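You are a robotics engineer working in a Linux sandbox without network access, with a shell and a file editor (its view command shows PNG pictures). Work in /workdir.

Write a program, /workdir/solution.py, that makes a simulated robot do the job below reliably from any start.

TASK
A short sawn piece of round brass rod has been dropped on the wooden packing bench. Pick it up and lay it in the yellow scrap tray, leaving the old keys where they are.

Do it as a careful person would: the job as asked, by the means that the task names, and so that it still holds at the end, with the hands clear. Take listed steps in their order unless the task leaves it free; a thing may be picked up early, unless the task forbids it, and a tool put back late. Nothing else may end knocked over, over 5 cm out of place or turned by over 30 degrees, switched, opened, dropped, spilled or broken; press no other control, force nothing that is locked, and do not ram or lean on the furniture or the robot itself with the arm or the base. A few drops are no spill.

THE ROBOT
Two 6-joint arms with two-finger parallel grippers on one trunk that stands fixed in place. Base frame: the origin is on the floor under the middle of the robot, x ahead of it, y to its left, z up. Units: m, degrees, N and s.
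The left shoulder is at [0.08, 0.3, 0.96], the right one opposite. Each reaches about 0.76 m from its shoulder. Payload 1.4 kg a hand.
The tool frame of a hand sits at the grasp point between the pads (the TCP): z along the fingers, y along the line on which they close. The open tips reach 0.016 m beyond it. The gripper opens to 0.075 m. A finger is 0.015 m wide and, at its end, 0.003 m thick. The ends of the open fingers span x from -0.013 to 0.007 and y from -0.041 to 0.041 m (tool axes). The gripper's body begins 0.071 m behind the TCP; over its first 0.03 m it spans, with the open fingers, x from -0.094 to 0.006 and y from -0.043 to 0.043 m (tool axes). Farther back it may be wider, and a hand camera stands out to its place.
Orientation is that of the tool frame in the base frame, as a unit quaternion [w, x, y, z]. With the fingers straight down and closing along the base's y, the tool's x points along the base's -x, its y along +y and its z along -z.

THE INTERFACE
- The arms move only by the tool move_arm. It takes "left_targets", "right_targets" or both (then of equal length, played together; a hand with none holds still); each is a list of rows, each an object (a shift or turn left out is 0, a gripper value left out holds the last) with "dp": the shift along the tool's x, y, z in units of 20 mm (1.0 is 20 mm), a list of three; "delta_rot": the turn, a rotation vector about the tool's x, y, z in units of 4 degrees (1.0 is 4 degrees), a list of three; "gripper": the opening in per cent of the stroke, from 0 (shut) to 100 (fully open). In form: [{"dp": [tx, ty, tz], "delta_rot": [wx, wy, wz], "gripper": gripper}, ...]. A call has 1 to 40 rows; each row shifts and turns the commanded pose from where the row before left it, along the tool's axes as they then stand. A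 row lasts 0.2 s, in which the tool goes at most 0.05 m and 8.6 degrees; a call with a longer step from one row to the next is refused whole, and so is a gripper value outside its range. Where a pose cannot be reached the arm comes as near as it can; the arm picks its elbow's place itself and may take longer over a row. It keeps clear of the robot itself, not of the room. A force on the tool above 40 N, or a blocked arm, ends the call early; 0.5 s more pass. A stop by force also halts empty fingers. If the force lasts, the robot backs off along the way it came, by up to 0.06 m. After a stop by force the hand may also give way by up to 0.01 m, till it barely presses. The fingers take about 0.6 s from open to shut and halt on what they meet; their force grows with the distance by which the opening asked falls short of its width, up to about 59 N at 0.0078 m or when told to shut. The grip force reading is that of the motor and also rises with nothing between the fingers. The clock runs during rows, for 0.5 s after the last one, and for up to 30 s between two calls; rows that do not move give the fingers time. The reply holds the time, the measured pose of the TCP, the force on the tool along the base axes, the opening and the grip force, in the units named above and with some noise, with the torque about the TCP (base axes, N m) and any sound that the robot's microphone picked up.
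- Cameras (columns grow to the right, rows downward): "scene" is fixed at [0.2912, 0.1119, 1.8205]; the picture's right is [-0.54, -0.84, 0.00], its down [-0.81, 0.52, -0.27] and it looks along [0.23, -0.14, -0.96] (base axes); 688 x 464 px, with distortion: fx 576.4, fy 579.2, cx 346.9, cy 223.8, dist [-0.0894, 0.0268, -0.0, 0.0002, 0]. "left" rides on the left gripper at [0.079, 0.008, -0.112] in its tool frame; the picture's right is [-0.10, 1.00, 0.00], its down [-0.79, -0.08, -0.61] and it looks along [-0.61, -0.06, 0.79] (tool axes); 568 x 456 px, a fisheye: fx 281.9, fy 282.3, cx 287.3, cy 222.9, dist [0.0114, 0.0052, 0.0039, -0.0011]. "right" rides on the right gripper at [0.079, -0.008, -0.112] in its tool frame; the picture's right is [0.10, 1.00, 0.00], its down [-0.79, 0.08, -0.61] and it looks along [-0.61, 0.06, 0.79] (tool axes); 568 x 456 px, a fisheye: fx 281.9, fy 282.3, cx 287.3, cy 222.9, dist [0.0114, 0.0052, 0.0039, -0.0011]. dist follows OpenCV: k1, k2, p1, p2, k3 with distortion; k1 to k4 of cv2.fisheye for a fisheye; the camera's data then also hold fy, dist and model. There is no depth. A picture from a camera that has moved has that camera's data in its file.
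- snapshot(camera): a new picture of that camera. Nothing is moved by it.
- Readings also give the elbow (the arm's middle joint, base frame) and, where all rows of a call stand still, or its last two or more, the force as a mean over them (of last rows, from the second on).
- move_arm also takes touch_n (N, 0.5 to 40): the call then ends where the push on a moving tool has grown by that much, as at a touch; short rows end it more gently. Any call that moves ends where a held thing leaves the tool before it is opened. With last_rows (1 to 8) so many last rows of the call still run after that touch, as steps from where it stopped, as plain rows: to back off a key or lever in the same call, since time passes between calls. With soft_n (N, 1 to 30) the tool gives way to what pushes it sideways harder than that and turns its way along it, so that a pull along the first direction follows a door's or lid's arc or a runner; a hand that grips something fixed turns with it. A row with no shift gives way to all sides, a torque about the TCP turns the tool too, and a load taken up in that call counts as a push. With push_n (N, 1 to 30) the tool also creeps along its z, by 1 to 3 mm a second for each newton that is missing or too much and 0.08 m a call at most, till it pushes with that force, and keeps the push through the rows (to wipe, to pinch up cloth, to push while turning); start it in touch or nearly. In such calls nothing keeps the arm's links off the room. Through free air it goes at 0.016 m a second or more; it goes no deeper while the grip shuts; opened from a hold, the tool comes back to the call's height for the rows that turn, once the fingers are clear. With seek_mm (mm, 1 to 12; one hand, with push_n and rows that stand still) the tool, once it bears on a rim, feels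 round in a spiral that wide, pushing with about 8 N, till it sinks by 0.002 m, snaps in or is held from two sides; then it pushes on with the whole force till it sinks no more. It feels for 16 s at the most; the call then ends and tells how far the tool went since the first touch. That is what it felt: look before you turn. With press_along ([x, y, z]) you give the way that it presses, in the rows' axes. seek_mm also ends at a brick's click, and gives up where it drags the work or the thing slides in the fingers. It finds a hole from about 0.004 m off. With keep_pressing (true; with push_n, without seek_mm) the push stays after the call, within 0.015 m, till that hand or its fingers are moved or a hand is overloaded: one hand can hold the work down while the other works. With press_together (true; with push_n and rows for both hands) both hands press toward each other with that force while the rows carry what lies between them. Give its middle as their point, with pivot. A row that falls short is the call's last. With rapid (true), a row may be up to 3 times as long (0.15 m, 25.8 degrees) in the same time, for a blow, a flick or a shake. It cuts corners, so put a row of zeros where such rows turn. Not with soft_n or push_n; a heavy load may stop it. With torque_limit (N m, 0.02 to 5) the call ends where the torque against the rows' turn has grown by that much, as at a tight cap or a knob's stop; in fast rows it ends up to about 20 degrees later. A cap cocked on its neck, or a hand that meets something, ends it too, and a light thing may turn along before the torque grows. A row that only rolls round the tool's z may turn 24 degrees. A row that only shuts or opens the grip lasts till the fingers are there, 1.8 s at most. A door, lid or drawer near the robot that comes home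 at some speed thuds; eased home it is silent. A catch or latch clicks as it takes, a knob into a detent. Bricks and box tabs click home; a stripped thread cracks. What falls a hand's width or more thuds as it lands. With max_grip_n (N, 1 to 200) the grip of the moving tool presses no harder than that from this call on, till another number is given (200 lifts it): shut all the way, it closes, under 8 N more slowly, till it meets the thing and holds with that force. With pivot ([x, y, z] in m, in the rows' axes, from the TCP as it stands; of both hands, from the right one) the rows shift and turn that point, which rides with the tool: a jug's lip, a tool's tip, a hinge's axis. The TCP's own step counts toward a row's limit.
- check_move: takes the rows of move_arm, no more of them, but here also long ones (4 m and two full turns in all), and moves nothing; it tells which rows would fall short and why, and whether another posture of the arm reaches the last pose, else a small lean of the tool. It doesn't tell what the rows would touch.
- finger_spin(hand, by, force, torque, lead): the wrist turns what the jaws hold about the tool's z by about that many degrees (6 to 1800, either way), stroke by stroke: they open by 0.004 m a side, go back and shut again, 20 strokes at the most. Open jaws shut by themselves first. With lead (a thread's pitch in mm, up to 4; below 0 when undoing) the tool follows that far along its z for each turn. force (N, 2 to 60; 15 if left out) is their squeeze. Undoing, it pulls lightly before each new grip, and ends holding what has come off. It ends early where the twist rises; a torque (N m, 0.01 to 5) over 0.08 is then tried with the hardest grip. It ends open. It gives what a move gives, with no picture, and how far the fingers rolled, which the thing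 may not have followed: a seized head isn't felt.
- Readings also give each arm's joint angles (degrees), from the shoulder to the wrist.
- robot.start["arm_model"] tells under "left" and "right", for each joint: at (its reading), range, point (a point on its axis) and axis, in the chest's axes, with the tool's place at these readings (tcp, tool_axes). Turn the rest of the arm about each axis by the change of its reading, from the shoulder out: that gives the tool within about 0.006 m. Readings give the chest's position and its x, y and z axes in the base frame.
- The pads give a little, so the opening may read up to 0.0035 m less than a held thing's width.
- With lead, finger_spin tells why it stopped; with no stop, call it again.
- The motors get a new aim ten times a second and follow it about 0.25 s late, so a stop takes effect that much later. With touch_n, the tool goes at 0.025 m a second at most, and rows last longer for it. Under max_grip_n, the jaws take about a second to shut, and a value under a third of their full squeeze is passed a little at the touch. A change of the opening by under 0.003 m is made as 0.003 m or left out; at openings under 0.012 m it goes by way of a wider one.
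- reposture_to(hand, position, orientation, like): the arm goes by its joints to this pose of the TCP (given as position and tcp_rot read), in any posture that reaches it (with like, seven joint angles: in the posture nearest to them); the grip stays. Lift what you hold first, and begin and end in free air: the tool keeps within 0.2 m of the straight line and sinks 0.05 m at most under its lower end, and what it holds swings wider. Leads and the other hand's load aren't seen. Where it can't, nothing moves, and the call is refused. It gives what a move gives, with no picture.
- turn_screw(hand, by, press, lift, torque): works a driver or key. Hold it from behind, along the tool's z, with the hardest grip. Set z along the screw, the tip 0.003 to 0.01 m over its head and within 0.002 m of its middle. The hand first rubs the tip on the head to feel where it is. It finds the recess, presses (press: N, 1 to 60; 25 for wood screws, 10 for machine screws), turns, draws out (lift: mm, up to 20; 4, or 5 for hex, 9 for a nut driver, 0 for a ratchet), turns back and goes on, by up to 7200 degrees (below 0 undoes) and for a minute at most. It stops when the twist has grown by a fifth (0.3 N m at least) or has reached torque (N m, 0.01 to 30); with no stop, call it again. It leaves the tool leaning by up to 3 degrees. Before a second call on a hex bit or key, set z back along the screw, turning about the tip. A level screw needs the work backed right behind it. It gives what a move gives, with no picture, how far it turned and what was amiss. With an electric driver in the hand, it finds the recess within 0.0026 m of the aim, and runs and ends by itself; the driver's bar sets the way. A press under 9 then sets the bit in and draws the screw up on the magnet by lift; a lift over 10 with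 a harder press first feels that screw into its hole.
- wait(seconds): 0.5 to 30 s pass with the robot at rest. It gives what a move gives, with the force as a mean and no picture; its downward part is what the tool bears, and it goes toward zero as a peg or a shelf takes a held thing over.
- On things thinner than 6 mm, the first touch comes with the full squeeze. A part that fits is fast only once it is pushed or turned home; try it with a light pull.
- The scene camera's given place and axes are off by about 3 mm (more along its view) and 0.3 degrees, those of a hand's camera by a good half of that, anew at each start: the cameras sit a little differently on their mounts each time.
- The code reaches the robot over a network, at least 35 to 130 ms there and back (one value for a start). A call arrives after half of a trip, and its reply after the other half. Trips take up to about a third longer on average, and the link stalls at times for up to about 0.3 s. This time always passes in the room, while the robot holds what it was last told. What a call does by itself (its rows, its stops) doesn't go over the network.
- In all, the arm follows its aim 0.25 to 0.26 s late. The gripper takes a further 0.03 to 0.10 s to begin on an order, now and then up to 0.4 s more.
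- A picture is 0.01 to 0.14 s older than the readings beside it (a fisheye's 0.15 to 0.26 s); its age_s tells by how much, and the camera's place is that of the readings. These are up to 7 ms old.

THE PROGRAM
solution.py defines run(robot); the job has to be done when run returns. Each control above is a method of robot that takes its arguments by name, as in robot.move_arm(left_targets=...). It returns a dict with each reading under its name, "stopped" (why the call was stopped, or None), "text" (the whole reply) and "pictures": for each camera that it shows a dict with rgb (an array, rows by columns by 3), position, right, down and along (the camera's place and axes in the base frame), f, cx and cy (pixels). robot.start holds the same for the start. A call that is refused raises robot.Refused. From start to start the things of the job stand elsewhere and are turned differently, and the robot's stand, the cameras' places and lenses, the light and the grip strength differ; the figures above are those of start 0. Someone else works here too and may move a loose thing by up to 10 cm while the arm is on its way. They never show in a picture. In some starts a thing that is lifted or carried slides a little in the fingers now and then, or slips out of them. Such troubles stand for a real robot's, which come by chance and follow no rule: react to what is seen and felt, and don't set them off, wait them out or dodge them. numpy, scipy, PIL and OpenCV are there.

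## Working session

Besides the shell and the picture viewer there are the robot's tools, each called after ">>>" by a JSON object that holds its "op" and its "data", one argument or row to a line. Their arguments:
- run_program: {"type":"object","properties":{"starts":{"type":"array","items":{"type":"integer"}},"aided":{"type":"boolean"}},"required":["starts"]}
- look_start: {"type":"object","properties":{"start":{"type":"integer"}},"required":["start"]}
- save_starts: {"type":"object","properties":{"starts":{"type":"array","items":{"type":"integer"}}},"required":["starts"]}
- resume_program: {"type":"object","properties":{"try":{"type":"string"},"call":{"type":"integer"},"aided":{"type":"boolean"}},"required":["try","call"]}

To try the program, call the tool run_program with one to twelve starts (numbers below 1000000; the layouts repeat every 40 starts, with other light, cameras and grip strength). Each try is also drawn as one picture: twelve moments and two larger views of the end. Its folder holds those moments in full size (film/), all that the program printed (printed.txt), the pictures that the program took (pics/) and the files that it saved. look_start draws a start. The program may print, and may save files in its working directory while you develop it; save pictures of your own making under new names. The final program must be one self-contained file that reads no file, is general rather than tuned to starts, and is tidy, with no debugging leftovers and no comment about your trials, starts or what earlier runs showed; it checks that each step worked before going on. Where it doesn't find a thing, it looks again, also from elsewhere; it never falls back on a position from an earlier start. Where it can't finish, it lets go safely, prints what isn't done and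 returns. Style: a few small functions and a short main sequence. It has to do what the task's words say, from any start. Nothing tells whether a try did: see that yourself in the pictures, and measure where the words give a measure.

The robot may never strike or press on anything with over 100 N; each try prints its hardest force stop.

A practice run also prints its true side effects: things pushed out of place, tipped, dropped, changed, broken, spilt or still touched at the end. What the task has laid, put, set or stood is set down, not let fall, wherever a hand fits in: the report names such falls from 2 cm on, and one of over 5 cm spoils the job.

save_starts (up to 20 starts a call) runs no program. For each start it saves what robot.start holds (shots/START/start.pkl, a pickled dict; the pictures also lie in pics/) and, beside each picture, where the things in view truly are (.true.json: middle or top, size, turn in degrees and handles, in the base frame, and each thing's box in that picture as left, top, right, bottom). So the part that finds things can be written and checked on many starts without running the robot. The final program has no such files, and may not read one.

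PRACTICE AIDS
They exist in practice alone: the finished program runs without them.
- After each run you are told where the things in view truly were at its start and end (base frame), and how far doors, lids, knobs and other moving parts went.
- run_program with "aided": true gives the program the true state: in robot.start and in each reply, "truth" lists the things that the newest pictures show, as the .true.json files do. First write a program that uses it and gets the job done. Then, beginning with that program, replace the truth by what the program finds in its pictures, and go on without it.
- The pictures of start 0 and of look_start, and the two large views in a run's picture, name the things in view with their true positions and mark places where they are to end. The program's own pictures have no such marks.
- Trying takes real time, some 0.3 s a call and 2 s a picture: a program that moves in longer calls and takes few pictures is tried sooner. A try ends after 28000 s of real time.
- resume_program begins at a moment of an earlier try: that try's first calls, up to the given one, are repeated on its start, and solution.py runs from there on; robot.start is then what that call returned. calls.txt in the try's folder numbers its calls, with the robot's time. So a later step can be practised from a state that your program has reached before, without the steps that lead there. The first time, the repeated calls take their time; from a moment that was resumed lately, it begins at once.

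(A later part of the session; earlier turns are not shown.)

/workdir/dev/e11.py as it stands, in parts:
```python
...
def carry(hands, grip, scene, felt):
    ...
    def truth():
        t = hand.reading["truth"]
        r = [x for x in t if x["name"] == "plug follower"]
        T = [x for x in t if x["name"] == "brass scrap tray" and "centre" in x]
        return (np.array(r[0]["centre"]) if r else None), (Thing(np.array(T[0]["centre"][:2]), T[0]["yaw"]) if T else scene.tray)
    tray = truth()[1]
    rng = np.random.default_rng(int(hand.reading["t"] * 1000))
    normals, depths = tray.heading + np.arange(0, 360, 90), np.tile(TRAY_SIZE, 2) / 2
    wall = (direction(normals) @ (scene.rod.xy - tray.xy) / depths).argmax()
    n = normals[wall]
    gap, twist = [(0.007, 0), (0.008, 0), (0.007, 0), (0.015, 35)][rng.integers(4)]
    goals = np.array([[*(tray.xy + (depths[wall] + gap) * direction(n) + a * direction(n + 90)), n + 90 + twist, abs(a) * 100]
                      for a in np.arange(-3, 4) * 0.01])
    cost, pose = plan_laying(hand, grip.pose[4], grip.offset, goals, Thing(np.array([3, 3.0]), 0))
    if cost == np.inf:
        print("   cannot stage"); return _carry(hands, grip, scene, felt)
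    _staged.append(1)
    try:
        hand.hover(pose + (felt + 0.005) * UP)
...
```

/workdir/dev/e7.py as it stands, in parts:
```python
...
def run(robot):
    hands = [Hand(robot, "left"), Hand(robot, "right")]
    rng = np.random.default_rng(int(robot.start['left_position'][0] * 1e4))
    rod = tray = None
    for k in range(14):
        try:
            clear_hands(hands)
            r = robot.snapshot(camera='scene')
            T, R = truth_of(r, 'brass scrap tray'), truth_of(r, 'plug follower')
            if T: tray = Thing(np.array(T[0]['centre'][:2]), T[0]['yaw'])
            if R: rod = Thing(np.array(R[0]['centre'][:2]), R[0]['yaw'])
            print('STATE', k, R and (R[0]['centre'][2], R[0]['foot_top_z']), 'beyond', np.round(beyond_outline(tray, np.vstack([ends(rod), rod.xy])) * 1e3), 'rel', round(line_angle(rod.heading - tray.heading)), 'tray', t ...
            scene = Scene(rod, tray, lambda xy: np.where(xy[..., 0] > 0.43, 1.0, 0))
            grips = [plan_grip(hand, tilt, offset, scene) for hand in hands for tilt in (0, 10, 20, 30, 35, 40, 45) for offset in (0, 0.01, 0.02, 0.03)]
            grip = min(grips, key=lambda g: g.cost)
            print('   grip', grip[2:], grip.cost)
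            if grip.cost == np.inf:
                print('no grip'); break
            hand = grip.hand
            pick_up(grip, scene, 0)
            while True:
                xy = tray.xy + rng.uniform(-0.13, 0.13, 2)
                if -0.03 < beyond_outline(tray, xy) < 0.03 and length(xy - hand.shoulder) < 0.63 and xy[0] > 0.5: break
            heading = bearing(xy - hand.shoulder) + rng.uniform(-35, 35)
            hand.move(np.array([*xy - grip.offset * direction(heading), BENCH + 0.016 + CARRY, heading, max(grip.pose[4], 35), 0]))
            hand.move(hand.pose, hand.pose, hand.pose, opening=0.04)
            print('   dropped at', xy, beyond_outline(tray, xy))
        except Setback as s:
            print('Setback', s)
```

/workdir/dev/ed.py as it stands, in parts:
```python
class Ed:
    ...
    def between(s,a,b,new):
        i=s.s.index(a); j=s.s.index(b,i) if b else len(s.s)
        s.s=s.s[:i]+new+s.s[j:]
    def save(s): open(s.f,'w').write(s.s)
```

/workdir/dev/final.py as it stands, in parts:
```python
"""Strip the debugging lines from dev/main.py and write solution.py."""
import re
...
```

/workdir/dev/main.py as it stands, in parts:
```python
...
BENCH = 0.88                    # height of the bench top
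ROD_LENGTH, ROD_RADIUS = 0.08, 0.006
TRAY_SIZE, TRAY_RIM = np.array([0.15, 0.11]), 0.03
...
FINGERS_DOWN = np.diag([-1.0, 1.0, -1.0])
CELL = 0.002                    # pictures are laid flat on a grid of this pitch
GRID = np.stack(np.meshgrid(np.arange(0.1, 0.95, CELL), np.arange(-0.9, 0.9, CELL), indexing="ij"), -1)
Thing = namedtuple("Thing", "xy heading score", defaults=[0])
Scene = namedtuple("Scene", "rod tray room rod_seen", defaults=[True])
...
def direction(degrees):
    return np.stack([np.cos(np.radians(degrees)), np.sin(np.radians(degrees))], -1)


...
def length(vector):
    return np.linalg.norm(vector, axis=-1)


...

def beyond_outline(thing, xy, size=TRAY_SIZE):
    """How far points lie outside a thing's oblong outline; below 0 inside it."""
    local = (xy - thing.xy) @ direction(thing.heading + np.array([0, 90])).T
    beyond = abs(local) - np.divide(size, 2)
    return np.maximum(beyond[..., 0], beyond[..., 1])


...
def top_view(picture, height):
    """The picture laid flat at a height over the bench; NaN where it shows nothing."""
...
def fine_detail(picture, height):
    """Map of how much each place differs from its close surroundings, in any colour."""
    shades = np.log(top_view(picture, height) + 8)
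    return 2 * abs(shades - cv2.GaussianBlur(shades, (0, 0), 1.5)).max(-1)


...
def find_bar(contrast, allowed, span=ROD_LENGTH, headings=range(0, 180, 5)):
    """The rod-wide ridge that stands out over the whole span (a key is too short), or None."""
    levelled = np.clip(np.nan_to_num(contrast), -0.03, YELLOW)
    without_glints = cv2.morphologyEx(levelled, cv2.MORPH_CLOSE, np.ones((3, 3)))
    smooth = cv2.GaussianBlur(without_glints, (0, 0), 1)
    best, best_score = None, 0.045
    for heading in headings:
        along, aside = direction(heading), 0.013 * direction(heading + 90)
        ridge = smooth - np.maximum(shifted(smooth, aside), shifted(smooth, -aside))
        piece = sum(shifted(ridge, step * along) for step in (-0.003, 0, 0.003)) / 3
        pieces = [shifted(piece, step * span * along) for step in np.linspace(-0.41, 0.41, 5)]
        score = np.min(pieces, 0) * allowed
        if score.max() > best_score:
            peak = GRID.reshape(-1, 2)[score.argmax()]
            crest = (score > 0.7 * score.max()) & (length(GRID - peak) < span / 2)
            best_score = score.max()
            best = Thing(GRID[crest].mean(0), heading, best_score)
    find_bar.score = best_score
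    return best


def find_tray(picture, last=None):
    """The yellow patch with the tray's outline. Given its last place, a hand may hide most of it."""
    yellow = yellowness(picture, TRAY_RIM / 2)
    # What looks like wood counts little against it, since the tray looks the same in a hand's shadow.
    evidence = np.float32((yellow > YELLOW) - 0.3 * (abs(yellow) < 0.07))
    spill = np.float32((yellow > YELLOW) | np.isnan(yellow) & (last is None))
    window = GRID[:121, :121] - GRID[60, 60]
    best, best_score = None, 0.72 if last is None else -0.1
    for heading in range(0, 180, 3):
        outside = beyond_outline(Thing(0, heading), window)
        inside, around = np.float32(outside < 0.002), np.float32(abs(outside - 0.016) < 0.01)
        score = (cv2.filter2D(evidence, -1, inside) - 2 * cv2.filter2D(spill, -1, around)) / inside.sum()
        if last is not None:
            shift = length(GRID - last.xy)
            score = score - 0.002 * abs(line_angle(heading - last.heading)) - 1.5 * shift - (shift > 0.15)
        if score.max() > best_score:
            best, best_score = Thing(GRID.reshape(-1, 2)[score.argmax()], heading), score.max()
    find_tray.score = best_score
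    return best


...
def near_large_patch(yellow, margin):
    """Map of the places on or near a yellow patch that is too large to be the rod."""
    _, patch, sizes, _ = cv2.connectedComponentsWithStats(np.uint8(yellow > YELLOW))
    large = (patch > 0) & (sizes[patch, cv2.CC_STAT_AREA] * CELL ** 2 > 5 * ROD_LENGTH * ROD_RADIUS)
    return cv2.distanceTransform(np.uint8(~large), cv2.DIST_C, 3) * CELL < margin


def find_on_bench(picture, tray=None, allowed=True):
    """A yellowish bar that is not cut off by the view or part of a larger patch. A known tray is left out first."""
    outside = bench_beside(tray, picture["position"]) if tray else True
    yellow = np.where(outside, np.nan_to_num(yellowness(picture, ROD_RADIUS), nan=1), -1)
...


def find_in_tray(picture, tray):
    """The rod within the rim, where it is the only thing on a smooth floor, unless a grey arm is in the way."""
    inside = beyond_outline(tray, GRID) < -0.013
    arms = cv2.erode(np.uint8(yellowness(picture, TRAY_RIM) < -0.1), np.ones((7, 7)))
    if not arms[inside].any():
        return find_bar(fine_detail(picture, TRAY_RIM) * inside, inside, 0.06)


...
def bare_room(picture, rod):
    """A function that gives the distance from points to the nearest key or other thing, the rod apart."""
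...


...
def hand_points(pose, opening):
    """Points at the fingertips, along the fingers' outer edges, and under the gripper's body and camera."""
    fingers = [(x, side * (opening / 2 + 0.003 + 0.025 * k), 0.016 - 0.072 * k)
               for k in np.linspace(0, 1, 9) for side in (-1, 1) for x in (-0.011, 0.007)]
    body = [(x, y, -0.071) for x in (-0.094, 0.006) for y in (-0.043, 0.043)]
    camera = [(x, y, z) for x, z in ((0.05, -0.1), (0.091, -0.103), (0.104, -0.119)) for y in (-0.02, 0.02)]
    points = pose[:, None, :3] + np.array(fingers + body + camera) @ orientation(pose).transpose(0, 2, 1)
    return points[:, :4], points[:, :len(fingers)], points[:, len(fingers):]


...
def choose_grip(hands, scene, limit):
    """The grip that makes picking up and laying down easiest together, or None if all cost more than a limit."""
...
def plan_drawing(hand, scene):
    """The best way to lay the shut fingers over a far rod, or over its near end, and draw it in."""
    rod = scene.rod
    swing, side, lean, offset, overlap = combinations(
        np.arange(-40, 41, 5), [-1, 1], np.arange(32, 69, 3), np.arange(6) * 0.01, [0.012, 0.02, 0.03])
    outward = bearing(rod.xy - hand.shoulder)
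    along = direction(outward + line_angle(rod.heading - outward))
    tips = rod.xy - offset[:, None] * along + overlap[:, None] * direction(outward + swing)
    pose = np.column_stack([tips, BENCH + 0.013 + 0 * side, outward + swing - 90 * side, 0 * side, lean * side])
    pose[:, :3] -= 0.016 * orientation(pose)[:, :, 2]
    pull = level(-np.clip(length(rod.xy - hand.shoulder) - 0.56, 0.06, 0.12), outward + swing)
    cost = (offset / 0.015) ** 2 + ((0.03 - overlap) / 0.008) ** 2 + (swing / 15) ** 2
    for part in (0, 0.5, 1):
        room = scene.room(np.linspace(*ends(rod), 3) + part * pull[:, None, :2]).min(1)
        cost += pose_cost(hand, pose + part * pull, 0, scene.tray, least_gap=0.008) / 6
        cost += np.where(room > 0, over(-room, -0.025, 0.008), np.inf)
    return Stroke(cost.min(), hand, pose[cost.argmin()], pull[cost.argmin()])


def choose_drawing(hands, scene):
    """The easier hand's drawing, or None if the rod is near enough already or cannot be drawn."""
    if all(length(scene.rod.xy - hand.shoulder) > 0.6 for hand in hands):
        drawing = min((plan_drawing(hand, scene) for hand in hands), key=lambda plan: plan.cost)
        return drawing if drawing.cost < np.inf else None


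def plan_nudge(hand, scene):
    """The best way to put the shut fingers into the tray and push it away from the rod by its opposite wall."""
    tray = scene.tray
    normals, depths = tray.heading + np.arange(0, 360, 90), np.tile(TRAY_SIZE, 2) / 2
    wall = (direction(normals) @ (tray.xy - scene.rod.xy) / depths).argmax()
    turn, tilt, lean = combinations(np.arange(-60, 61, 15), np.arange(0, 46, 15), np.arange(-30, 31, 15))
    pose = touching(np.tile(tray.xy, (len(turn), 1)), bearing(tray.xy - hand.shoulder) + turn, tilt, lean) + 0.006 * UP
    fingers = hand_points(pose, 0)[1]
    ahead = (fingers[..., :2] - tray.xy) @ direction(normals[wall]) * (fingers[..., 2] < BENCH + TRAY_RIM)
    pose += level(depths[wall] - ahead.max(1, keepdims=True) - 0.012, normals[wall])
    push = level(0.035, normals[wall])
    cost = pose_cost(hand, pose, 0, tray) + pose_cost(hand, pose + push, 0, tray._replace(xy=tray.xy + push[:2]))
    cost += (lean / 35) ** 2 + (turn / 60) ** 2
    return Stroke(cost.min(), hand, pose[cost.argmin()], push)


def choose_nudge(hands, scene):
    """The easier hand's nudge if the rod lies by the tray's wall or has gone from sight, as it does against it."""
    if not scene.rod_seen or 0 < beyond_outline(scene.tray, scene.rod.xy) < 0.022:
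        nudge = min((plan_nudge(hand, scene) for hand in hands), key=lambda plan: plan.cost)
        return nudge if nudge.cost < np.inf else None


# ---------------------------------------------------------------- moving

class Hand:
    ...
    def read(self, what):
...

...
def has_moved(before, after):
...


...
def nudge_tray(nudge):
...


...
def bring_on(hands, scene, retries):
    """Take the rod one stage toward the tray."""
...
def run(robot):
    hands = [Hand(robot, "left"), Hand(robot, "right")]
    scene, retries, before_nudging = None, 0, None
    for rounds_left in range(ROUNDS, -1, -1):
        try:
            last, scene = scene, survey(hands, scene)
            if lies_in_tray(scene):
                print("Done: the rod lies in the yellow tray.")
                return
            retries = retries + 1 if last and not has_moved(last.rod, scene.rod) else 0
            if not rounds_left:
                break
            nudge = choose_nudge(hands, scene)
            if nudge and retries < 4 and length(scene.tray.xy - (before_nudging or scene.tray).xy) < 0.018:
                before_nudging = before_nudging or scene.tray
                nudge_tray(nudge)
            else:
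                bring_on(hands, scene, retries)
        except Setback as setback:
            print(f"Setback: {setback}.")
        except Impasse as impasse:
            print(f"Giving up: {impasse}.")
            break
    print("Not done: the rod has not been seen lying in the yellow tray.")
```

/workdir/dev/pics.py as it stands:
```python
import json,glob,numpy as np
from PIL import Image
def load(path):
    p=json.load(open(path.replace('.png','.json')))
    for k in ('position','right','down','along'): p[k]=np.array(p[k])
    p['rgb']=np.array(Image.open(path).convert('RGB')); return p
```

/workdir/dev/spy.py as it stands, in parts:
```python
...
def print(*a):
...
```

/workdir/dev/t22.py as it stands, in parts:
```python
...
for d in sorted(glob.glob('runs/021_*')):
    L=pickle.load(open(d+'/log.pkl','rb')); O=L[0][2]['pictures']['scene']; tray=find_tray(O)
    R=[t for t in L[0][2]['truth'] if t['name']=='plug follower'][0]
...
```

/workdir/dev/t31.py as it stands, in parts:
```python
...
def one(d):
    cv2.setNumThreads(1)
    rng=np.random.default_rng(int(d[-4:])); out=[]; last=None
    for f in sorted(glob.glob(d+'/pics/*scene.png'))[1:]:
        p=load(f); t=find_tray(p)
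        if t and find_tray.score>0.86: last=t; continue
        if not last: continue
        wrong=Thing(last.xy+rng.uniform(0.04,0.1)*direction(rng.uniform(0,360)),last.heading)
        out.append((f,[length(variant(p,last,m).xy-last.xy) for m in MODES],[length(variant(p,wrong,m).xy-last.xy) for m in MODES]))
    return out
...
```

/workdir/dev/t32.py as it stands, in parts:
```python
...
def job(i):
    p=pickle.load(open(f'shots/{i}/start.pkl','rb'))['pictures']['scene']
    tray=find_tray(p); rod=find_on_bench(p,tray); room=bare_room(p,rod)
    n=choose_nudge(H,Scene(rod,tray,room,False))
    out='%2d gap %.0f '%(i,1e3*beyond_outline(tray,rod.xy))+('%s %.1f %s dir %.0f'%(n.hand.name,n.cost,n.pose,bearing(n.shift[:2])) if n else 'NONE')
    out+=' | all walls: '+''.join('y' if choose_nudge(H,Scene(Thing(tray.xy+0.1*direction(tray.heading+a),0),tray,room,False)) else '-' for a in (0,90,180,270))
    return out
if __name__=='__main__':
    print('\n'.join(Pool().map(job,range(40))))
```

```bash
cd /workdir && cat > dev/t33.py <<'E'
from main import *
import pickle
L=pickle.load(open('runs/038_start1507/log.pkl','rb'))
ims=[]
for k in (6,7):
    p=L[k][2]['pictures']['scene']; t=find_tray(L[6][2]['pictures']['scene'])
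    i,j=np.int32((t.xy-GRID[0,0])/CELL); sl=np.s_[i-55:i+55,j-70:j+70]
    v=np.nan_to_num(top_view(p,TRAY_RIM))[sl]; inside=beyond_outline(t,GRID)<-0.013
    g=np.dstack([np.clip(np.nan_to_num(fine_detail(p,TRAY_RIM))[sl]*1200,0,255)]*3); g[...,2]=inside[sl]*120
    ims.append(np.hstack([v,g]))
from PIL import Image
Image.fromarray(np.uint8(np.vstack(ims))).resize((1120,880),Image.BICUBIC).save('dev/o.png')
E
OMP_NUM_THREADS=1 python3 dev/t33.py
cat > dev/t34.py <<'E'
# in-tray scores: true (last overview of finished runs) and false (views while the rod is outside)
import re,glob,pickle,sys,os
from multiprocessing import Pool
from pics import load
import numpy as np
M={}; exec(re.sub(r'None, 0\.045','None, 0.0',open('dev/main.py').read()),M)
def sc(p,tray):
    r=M['find_in_tray'](p,tray); return (round(float(r.score),3),round(float(M['beyond_outline'](tray,r.xy)),3)) if r else (0,0)
def one(d):
    M['cv2'].setNumThreads(1); out=[]
    if os.path.exists(d+'/log.pkl'):
        tray=None; prev=None
        for k,(c,cam,r,last) in enumerate(pickle.load(open(d+'/log.pkl','rb'))):
            if c not in('views','survey'): prev=None; continue
            if cam!='scene': continue
            p=r['pictures']['scene']; first=prev is None or last[ 'left_position'][0]<0.36 and last['right_position'][0]<0.36
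            if first: tray=M['find_tray'](p)
            prev=1
            R=[x for x in r.get('truth') or [] if x['name']=='plug follower']
            if not tray or not R: continue
            out.append((M['beyond_outline'](tray,np.array(R[0]['centre'][:2]))<-0.005,first,sc(p,tray),d[5:],k))
    elif 'Done' in open(d+'/printed.txt').read():
        p=load(sorted(glob.glob(d+'/pics/*scene.png'))[-1]); tray=M['find_tray'](p)
        if tray: out.append((True,True,sc(p,tray),d[5:],-1))
    return out
if __name__=='__main__':
    R=sum(Pool(2).map(one,sorted(glob.glob('runs/02[5-8]_*')+glob.glob('runs/03[1-8]_*'))),[])
    for name,sel,rev in (('true',lambda r:r[0],False),('false overview',lambda r:not r[0] and r[1],True),('false later',lambda r:not r[0] and not r[1],True)):
        S=sorted([r[2:] for r in R if sel(r)],reverse=rev); print(name,len(S),S[:8])
E
time OMP_NUM_THREADS=1 python3 dev/t34.py
```

```text
true 102 [((0.056, -0.038), '032_start2027', -1), ((0.062, -0.047), '038_start1489', 16), ((0.066, -0.047), '038_start1487', 13), ((0.067, -0.028), '037_start2048', 5), ((0.072, -0.049), '031_start1464', 8), ((0.074, -0.034), '033_start2042', -1), ((0.076, -0.045), '026_start2002', -1), ((0.076, -0.026), '038_start1488', 10)]
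false overview 121 [((0.042, -0.018), '038_start1507', 6), ((0.041, -0.017), '038_start1507', 0), ((0.038, -0.017), '038_start1507', 3), ((0.03, -0.015), '038_start1483', 6), ((0.029, -0.016), '028_start2014', 0), ((0.028, -0.015), '028_start2014', 7), ((0.028, -0.016), '028_start2014', 4), ((0.028, -0.021), '025_start1405', 6)]
false later 13 [((0.05, -0.018), '038_start1507', 7), ((0.025, -0.017), '038_start1480', 15), ((0.024, -0.017), '038_start1480', 13), ((0.023, -0.017), '038_start1480', 9), ((0.021, -0.018), '038_start1480', 11), ((0.017, -0.017), '038_start1492', 9), ((0.016, -0.016), '038_start1492', 15), ((0.012, -0.016), '038_start1492', 13)]
real	3m19.678s
user	5m45.143s
sys	0m11.158s
```

View /workdir/dev/o.png

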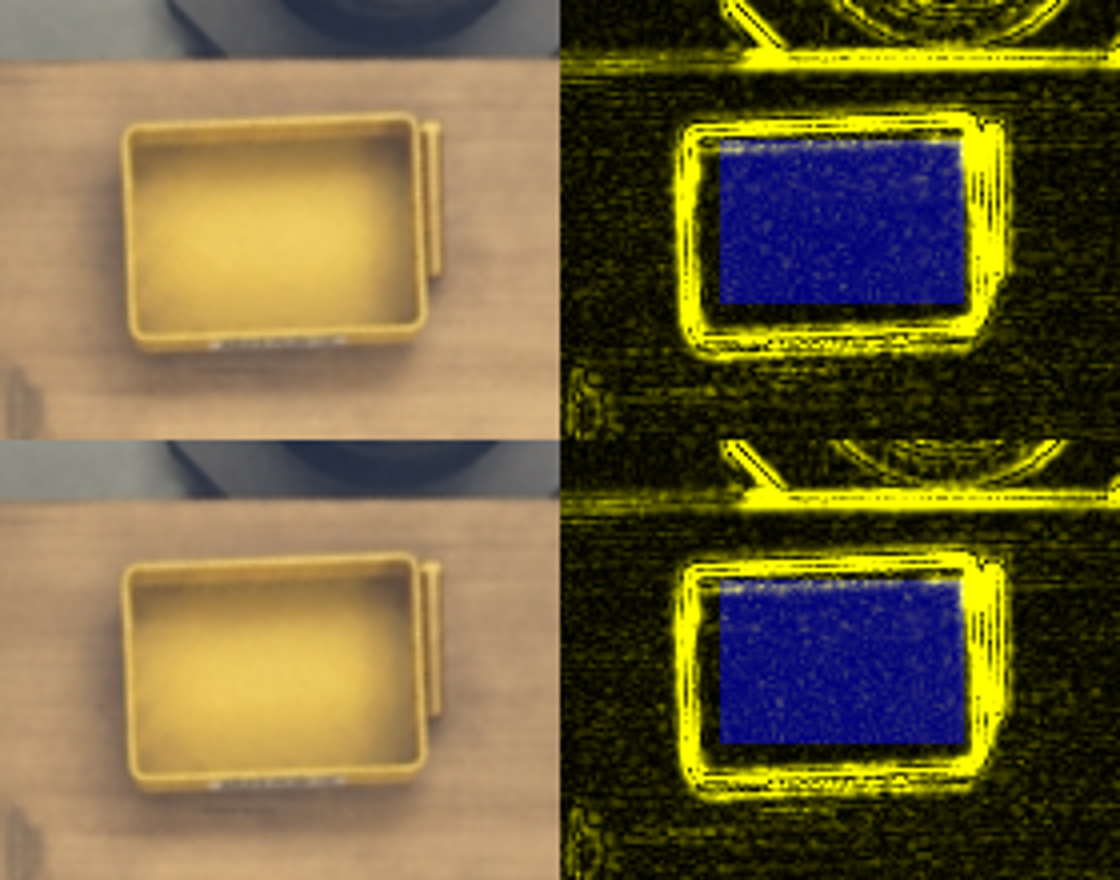

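```bash
cd /workdir && python3 - <<'E'
import sys
sys.path.insert(0,'dev'); from ed import Ed
e=Ed()
e.between('def bench_beside(','def near_large_patch(','''def seen_through(eye, height, other_height):
    """Where a camera's lines of sight to the grid at one height pass another height."""
    return GRID + (eye[:2] - GRID) * (other_height - height) / (eye[2] - BENCH - height)


def bench_beside(tray, eye):
    """Map of the places that lie outside the tray and that its walls do not hide from a camera."""
    at_rim = seen_through(eye, ROD_RADIUS, TRAY_RIM)
    return np.minimum(beyond_outline(tray, GRID), beyond_outline(tray, at_rim)) > 0.006


''')
e.rep('''    """The rod within the rim, where it is the only thing on a smooth floor, unless a grey arm is in the way."""
    inside = beyond_outline(tray, GRID) < -0.013
''','''    """The rod within the walls, where it is the only thing on a smooth floor, unless a grey arm is in the way."""
    at_floor = seen_through(picture["position"], TRAY_RIM, 0)
    inside = np.maximum(beyond_outline(tray, GRID), beyond_outline(tray, at_floor)) < -0.013
''')
e.save()
E
sed -n '/^def seen_through/,/^def find_rod/p' dev/main.py | head -50; time OMP_NUM_THREADS=1 python3 dev/t34.py
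```

```text
def seen_through(eye, height, other_height):
    """Where a camera's lines of sight to the grid at one height pass another height."""
    return GRID + (eye[:2] - GRID) * (other_height - height) / (eye[2] - BENCH - height)


def bench_beside(tray, eye):
    """Map of the places that lie outside the tray and that its walls do not hide from a camera."""
    at_rim = seen_through(eye, ROD_RADIUS, TRAY_RIM)
    return np.minimum(beyond_outline(tray, GRID), beyond_outline(tray, at_rim)) > 0.006


def near_large_patch(yellow, margin):
    """Map of the places on or near a yellow patch that is too large to be the rod."""
    _, patch, sizes, _ = cv2.connectedComponentsWithStats(np.uint8(yellow > YELLOW))
    large = (patch > 0) & (sizes[patch, cv2.CC_STAT_AREA] * CELL ** 2 > 5 * ROD_LENGTH * ROD_RADIUS)
    return cv2.distanceTransform(np.uint8(~large), cv2.DIST_C, 3) * CELL < margin


def find_on_bench(picture, tray=None, allowed=True):
    """A yellowish bar that is not cut off by the view or part of a larger patch. A known tray is left out first."""
    outside = bench_beside(tray, picture["position"]) if tray else True
    yellow = np.where(outside, np.nan_to_num(yellowness(picture, ROD_RADIUS), nan=1), -1)
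    return find_bar(yellow, allowed & outside & ~near_large_patch(yellow, 0.007))


def find_in_tray(picture, tray):
    """The rod within the walls, where it is the only thing on a smooth floor, unless a grey arm is in the way."""
    at_floor = seen_through(picture["position"], TRAY_RIM, 0)
    inside = np.maximum(beyond_outline(tray, GRID), beyond_outline(tray, at_floor)) < -0.013
    arms = cv2.erode(np.uint8(yellowness(picture, TRAY_RIM) < -0.1), np.ones((7, 7)))
    if not arms[inside].any():
        return find_bar(fine_detail(picture, TRAY_RIM) * inside, inside, 0.06)


def find_rod(picture, tray, overview):
true 102 [((0.056, -0.038), '032_start2027', -1), ((0.062, -0.048), '038_start1489', 16), ((0.066, -0.047), '038_start1487', 13), ((0.072, -0.049), '031_start1464', 8), ((0.076, -0.045), '026_start2002', -1), ((0.078, -0.044), '028_start2015', 7), ((0.078, -0.04), '038_start1508', 13), ((0.079, -0.048), '027_start2017', -1)]
false overview 121 [((0.011, -0.019), '038_start1487', 9), ((0.011, -0.023), '038_start1487', 0), ((0.011, -0.023), '028_start2002', 0), ((0.01, -0.017), '038_start1518', 3), ((0.01, -0.021), '038_start1489', 0), ((0.01, -0.025), '025_start1432', 0), ((0.009, -0.019), '038_start1489', 12), ((0.009, -0.019), '038_start1488', 3)]
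false later 13 [((0.008, -0.024), '038_start1492', 11), ((0.006, -0.031), '038_start1480', 11), ((0.006, -0.033), '038_start1507', 7), ((0.006, -0.034), '038_start1480', 13), ((0.005, -0.032), '038_start1480', 9), ((0.005, -0.038), '038_start1492', 15), ((0.004, -0.024), '038_start1492', 9), ((0.004, -0.038), '038_start1480', 15)]
real	3m23.157s
user	5m55.287s
sys	0m10.896s
```

```bash
cd /workdir && cat > dev/mc3.py <<'E'
# rods close to the tray: is there a plan, with nudges, for several clearances of a drawing stroke
import pickle,json,sys,re,collections
from multiprocessing import Pool
import numpy as np
np.set_printoptions(precision=3,suppress=True,linewidth=200)
src=open('dev/main.py').read()
M={}; exec(re.sub(r'least_gap=0\.0\d+\) / 6','least_gap=%s) / 6'%sys.argv[1],src),M); globals().update({k:v for k,v in M.items() if k[0]!='_'})
H=[type('H',(),dict(shoulder=np.array([.06,s]),name=n)) for s,n in((.3,'L'),(-.3,'R'))]
def step(rod,tray,room):
    sc=Scene(rod,tray,room); D=choose_drawing(H,sc); g=choose_grip(H,sc,10+D.cost if D else np.inf)
    return ('grip',g.cost) if g else ('draw',D.cost) if D else ('none',0)
def job(i):
    cv2.setNumThreads(1)
    p=pickle.load(open(f'shots/{i}/start.pkl','rb'))['pictures']['scene']
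    tray=find_tray(p); rod=find_on_bench(p,tray); room=bare_room(p,rod); rng=np.random.default_rng(i); res=[(i,-1,step(rod,tray,room),None)]
    while len(res)<4:
        r=Thing(rod.xy+rng.uniform(0,1)*(tray.xy-rod.xy)+rng.normal(0,.02,2),rod.heading+rng.uniform(-40,40))
        mid=beyond_outline(tray,r.xy); gap=beyond_outline(tray,r.xy+np.outer(np.linspace(-.04,.04,5),direction(r.heading))).min()
        if gap>.006 and .022<mid<.06:
            a=step(r,tray,room); b=None
            if a[0]=='none' or a[1]>25:
                n=choose_nudge(H,Scene(r,tray,room,False)); b=n and step(r,tray._replace(xy=tray.xy+.022/.035*n.shift[:2]),room)
            res.append((i,mid,a,b))
    return res
if __name__=='__main__':
    R=sum(Pool(2).map(job,range(40)),[])
    print('starts',collections.Counter(r[2][0] for r in R if r[1]<0),'near',collections.Counter(r[2][0] for r in R if r[1]>0))
    for i,mid,a,b in R:
        if a[0]!='grip' or a[1]>25: print(i,'mid%.0f'%(mid*1e3),a[0],round(float(a[1]),1),'after nudge',b and (b[0],round(float(b[1]),1)))
E
time OMP_NUM_THREADS=1 python3 dev/mc3.py 0.008; OMP_NUM_THREADS=1 python3 dev/mc3.py 0.022
```

```text
starts Counter({'grip': 34, 'draw': 6}) near Counter({'grip': 98, 'draw': 22})
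0 mid-1000 draw 1.0 after nudge None
0 mid57 draw 5.5 after nudge None
5 mid-1000 draw 10.0 after nudge None
5 mid50 draw 13.2 after nudge None
5 mid44 draw 10.1 after nudge None
5 mid42 draw 20.5 after nudge None
7 mid31 draw 2.9 after nudge None
7 mid23 draw 14.9 after nudge None
8 mid31 draw 0.2 after nudge None
9 mid-1000 draw 0.1 after nudge None
13 mid-1000 draw 0.9 after nudge None
13 mid44 draw 0.2 after nudge None
13 mid44 draw 0.2 after nudge None
14 mid22 draw 2.9 after nudge None
17 mid24 draw 4.6 after nudge None
18 mid41 draw 0.1 after nudge None
18 mid23 draw 3.1 after nudge None
27 mid-1000 draw 0.4 after nudge None
27 mid50 draw 0.2 after nudge None
28 mid45 draw 0.9 after nudge None
29 mid-1000 draw 0.4 after nudge None
29 mid60 draw 0.2 after nudge None
29 mid46 draw 0.5 after nudge None
29 mid53 draw 0.3 after nudge None
37 mid48 draw 0.1 after nudge None
37 mid54 draw 2.1 after nudge None
37 mid38 draw 1.2 after nudge None
38 mid25 draw 0.9 after nudge None
starts Counter({'grip': 34, 'draw': 6}) near Counter({'grip': 102, 'draw': 17, 'none': 1})
0 mid-1000 draw 1.0 after nudge None
0 mid57 draw 5.6 after nudge None
5 mid-1000 draw 10.0 after nudge None
5 mid50 draw 13.2 after nudge None
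5 mid44 draw 10.1 after nudge None
5 mid42 draw 20.5 after nudge None
7 mid31 draw 3.2 after nudge None
7 mid23 none 0.0 after nudge ('draw', 14.0)
8 mid31 draw 1.0 after nudge None
9 mid-1000 draw 0.1 after nudge None
13 mid-1000 draw 0.9 after nudge None
13 mid44 draw 0.2 after nudge None
13 mid44 draw 0.2 after nudge None
14 mid22 grip 25.2 after nudge ('draw', 1.4)
18 mid41 draw 0.1 after nudge None
18 mid23 grip 34.2 after nudge ('draw', 2.6)
27 mid-1000 draw 0.4 after nudge None
27 mid50 draw 0.2 after nudge None
28 mid45 draw 2.5 after nudge None
29 mid-1000 draw 0.4 after nudge None
29 mid60 draw 0.2 after nudge None
29 mid46 draw 0.5 after nudge None
29 mid53 draw 0.3 after nudge None
37 mid48 draw 0.1 after nudge None
37 mid54 draw 2.1 after nudge None
37 mid38 draw 1.2 after nudge None
real	2m57.590s
user	5m43.499s
sys	0m4.116s
```

```bash
cd /workdir && python3 - <<'E'
import sys
sys.path.insert(0,'dev'); from ed import Ed
e=Ed()
e.rep("    return 2 * abs(shades - cv2","    return 3 * abs(shades - cv2")
e.rep("least_gap=0.008) / 6","least_gap=0.022) / 6")
e.rep("for x in (-0.094, 0.006) for y","for x in (-0.094, -0.044, 0.006) for y")
e.between('def choose_nudge(','# ---------------------------------------------------------------- moving','''def choose_nudge(hands, scene, nudged_from):
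    """The easier hand's nudge if the rod lies by the tray's wall or has gone from sight, as it does against it.

    The tray has to stay near its place, so a nudge is repeated only while the earlier ones have done little.
    """
    needed = not scene.rod_seen or 0 < beyond_outline(scene.tray, scene.rod.xy) < 0.026
    if needed and len(nudged_from) < 3 and all(length(scene.tray.xy - xy) < 0.016 for xy in nudged_from):
        return easiest(plan_nudge, hands, scene)


''')
e.between('def choose_drawing(','def plan_nudge(','''def easiest(plan, hands, scene):
    """The stroke of the hand that can do it more easily, or None if neither can."""
    stroke = min((plan(hand, scene) for hand in hands), key=lambda stroke: stroke.cost)
    return stroke if stroke.cost < np.inf else None


def choose_drawing(hands, scene):
    if all(length(scene.rod.xy - hand.shoulder) > 0.6 for hand in hands):
        return easiest(plan_drawing, hands, scene)


''')
e.rep('''"""The easier hand's nudge if the rod lies''','''"""A nudge if the rod lies''')
e.rep("    scene, retries, before_nudging = None, 0, None\n","    scene, retries, nudged_from = None, 0, []\n")
e.between('            retries = retries + 1 if last','        except Setback as setback:','''            if not rounds_left:
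                break
            retries = retries + 1 if last and not has_moved(last.rod, scene.rod) else 0
            if nudge := choose_nudge(hands, scene, nudged_from):
                nudged_from.append(scene.tray.xy)
                nudge_tray(nudge)
            else:
                bring_on(hands, scene, retries)
''')
e.save()
E
sed -i 's/\[(0.007, 0), (0.008, 0), (0.007, 0), (0.015, 35)\]/[(0.010, 0), (0.011, 0), (0.009, 0), (0.012, 40)]/' dev/e11.py
tail -32 dev/main.py; sed -n '/^def easiest/,/^# ----/p' dev/main.py; OMP_NUM_THREADS=1 python3 dev/mc.py 0 | tail -45 | cut -c1-200; cat dev/main.py dev/e11.py dev/spy.py > solution.py
```

```text
        print("   grip", grip.hand.name, round(grip.cost, 1), *grip[2:])
        felt = pick_up(grip, scene, retries)
        lay_down(grip.hand, carry(hands, grip, scene, felt))
    elif drawing:
        draw_nearer(drawing, scene, retries)
    else:
        raise Impasse("neither hand can get at the rod")


def run(robot):
    hands = [Hand(robot, "left"), Hand(robot, "right")]
    scene, retries, nudged_from = None, 0, []
    for rounds_left in range(ROUNDS, -1, -1):
        try:
            last, scene = scene, survey(hands, scene)
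            if lies_in_tray(scene):
                print("Done: the rod lies in the yellow tray.")
                return
            if not rounds_left:
                break
            retries = retries + 1 if last and not has_moved(last.rod, scene.rod) else 0
            if nudge := choose_nudge(hands, scene, nudged_from):
                nudged_from.append(scene.tray.xy)
                nudge_tray(nudge)
            else:
                bring_on(hands, scene, retries)
        except Setback as setback:
            print(f"Setback: {setback}.")
        except Impasse as impasse:
            print(f"Giving up: {impasse}.")
            break
    print("Not done: the rod has not been seen lying in the yellow tray.")
def easiest(plan, hands, scene):
    """The stroke of the hand that can do it more easily, or None if neither can."""
    stroke = min((plan(hand, scene) for hand in hands), key=lambda stroke: stroke.cost)
    return stroke if stroke.cost < np.inf else None


def choose_drawing(hands, scene):
    if all(length(scene.rod.xy - hand.shoulder) > 0.6 for hand in hands):
        return easiest(plan_drawing, hands, scene)


def plan_nudge(hand, scene):
    """The best way to put the shut fingers into the tray and push it away from the rod by its opposite wall."""
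    tray = scene.tray
    normals, depths = tray.heading + np.arange(0, 360, 90), np.tile(TRAY_SIZE, 2) / 2
    wall = (direction(normals) @ (tray.xy - scene.rod.xy) / depths).argmax()
    turn, tilt, lean = combinations(np.arange(-60, 61, 15), np.arange(0, 46, 15), np.arange(-30, 31, 15))
    pose = touching(np.tile(tray.xy, (len(turn), 1)), bearing(tray.xy - hand.shoulder) + turn, tilt, lean) + 0.006 * UP
    fingers = hand_points(pose, 0)[1]
    ahead = (fingers[..., :2] - tray.xy) @ direction(normals[wall]) * (fingers[..., 2] < BENCH + TRAY_RIM)
    pose += level(depths[wall] - ahead.max(1, keepdims=True) - 0.012, normals[wall])
    push = level(0.035, normals[wall])
    cost = pose_cost(hand, pose, 0, tray) + pose_cost(hand, pose + push, 0, tray._replace(xy=tray.xy + push[:2]))
    cost += (lean / 35) ** 2 + (turn / 60) ** 2
    return Stroke(cost.min(), hand, pose[cost.argmin()], push)


def choose_nudge(hands, scene, nudged_from):
    """A nudge if the rod lies by the tray's wall or has gone from sight, as it does against it.

    The tray has to stay near its place, so a nudge is repeated only while the earlier ones have done little.
    """
    needed = not scene.rod_seen or 0 < beyond_outline(scene.tray, scene.rod.xy) < 0.026
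    if needed and len(nudged_from) < 3 and all(length(scene.tray.xy - xy) < 0.016 for xy in nudged_from):
        return easiest(plan_nudge, hands, scene)


# ---------------------------------------------------------------- moving
0 gap-1000 [0.73  0.084] 135  | DRAW L 1.0 b56 d0.505 tip [30. -3.] | L 0.7 a40 b0 g7 s10 w70 > T 2.0 b15
1 gap-1000 [0.517 0.154] 35  | R 2.2 a40 b8 g0 s10 w70 > T 4.4 b-15
2 gap-1000 [0.592 0.301] 35  | L 0.6 a20 b-8 g0 s0 w70 > T 1.9 b30
3 gap-1000 [0.598 0.003] 125  | R 6.6 a40 b8 g44 s0 w70 > T 1.4 b15
4 gap-1000 [0.516 0.226] 125  | L 0.0 a30 b0 g0 s0 w70 > T 0.0 b0
5 gap-1000 [0.806 0.091] 160  | DRAW L 10.0 b68 d0.505 tip [-10.   1.] | L 10.2 a45 b20 g-5 s20 w70 > [ 0.6  -0.04] EDGE97 TRAY67 16.3 b-15 | R 0.2 a35 b4 g0 s0 w70 > T 7.6 b-30
6 gap-1000 [0.535 0.036] 135  | R 2.1 a40 b4 g30 s0 w70 > T 0.1 b0
7 gap-1000 [0.697 0.158] 155  | L 3.4 a45 b0 g2 s20 w70 > T 5.3 b0
8 gap-1000 [0.626 0.108] 10  | L 4.0 a35 b-4 g-13 s0 w45 > T 2.4 b30
9 gap-1000 [0.674 0.088] 70  | DRAW L 0.1 b-47 d0.491 tip [30. -3.] | L 4.9 a35 b-16 g-23 s0 w70 > T 2.4 b-30
10 gap-1000 [0.594 0.174] 10  | L 0.0 a30 b0 g1 s0 w70 > [0.56 0.04] EDGE112 TRAY70 6.2 b-15 | R 0.2 a40 b0 g-9 s0 w70 > T 0.1 b0
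11 gap-1000 [0.527 0.109] 145  | L 0.0 a30 b0 g-2 s0 w70 > [0.54 0.02] EDGE92 TRAY67 4.0 b-15 | R 0.3 a35 b0 g10 s0 w70 > T 0.0 b0
12 gap-1000 [0.641 0.183] 160  | L 0.0 a35 b0 g-1 s0 w70 > T 0.2 b15
13 gap-1000 [0.745 0.159] 10  | DRAW L 0.9 b56 d0.500 tip [30. -3.] | L 0.2 a40 b0 g-5 s0 w70 > [0.6  0.06] EDGE99 TRAY74 12.2 b-15 | R 3.8 a40 b-12 g15 s10 w70 > T 0.9 b15
14 gap-1000 [0.614 0.212] 25  | L 0.0 a35 b0 g1 s0 w70 > [0.56 0.08] EDGE111 TRAY57 10.4 b-15 | R 0.6 a40 b0 g-4 s10 w70 > T 5.1 b-30
15 gap-1000 [0.647 0.219] 120  | L 1.2 a35 b8 g12 s0 w70 > T 9.5 b45
16 gap-1000 [0.491 0.072] 170  | R 0.2 a35 b4 g5 s0 w70 > T 0.2 b15
17 gap-1000 [0.694 0.185] 100  | L 6.7 a45 b4 g44 s0 w70 > T 1.7 b0
18 gap-1000 [0.655 0.113] 20  | L 1.2 a40 b-4 g-12 s10 w70 > [0.56 0.04] EDGE111 TRAY84 10.5 b0 | R 0.1 a40 b0 g0 s0 w70 > T 6.7 b0
19 gap-1000 [0.522 0.084] 90  | R 0.9 a40 b-4 g-10 s10 w70 > T 2.8 b-15
20 gap-1000 [0.487 0.157] 55  | L 0.2 a10 b-4 g6 s0 w70 > T 0.8 b15
21 gap-1000 [0.466 0.6  ] 85  | L 0.0 a20 b0 g1 s0 w70 > T 0.0 b0
22 gap-1000 [0.498 0.076] 110  | R 2.1 a35 b-8 g-19 s10 w70 > T 0.1 b0
23 gap-1000 [0.641 0.294] 100  | L 2.8 a35 b12 g19 s0 w70 > T 2.5 b30
24 gap-1000 [0.579 0.244] 120  | L 0.0 a30 b0 g-1 s0 w70 > [0.56 0.06] EDGE112 TRAY78 8.0 b-15 | R 0.3 a40 b0 g-9 s0 w70 > T 0.3 b0
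25 gap-1000 [0.635 0.133] 160  | L 0.5 a40 b0 g-1 s10 w70 > T 9.2 b0
26 gap-1000 [0.518 0.264] 25  | L 0.1 a40 b0 g0 s0 w70 > [0.55 0.09] EDGE103 TRAY58 7.8 b0 | R 0.7 a40 b0 g-5 s10 w70 > T 0.1 b0
27 gap-1000 [ 0.67  -0.012] 45  | DRAW L 0.4 b-53 d0.500 tip [30.  0.] | R 2.4 a40 b0 g-18 s0 w70 > T 0.1 b0
28 gap-1000 [0.674 0.22 ] 145  | L 0.6 a40 b0 g7 s10 w70 > T 1.1 b15
29 gap-1000 [0.697 0.047] 35  | DRAW L 0.4 b53 d0.500 tip [30.  0.] | R 5.0 a45 b0 g0 s20 w70 > T 3.1 b0
30 gap-1000 [0.694 0.133] 20  | L 4.5 a40 b-20 g0 s10 w70 > T 5.2 b-30
31 gap-1000 [0.647 0.078] 75  | L 8.8 a40 b12 g39 s0 w70 > [0.61 0.  ] EDGE109 TRAY69 9.3 b-15 | R 3.3 a40 b4 g-9 s10 w70 > T 0.7 b0
32 gap-1000 [0.51  0.181] 130  | L 0.0 a35 b0 g0 s0 w70 > T 0.3 b-15
33 gap-1000 [0.682 0.19 ] 5  | L 0.9 a40 b-4 g-5 s10 w70 > T 5.3 b-30
34 gap-1000 [0.572 0.273] 125  | L 0.0 a35 b0 g2 s0 w70 > T 0.0 b0
35 gap-1000 [0.546 0.112] 165  | R 4.4 a40 b16 g10 s10 w70 > T 2.7 b15
36 gap-1000 [0.602 0.135] 50  | L 0.5 a40 b-4 g-11 s0 w70 > [ 0.54 -0.04] EDGE89 TRAY91 14.0 b-15 | R 0.4 a35 b0 g0 s10 w70 > T 7.6 b-30
37 gap-1000 [0.631 0.107] 55  | L 2.9 a40 b-8 g-28 s0 w70 > [ 0.57 -0.  ] EDGE119 TRAY84 14.5 b-15 | R 0.0 a35 b0 g0 s0 w70 > T 9.9 b45
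38 gap-1000 [0.636 0.034] 35  | R 3.8 a45 b0 g-4 s10 w70 > T 1.8 b0
39 gap-1000 [0.661 0.056] 50  | L 8.4 a45 b-8 g-42 s0 w70 > [0.56 0.06] EDGE110 TRAY45 8.2 b0 | R 2.1 a40 b4 g-9 s10 w70 > T 0.1 b0
edges [89, 92, 97, 99, 103, 109, 110, 111, 111, 112, 112, 119] 12
40 40 draws 6
```

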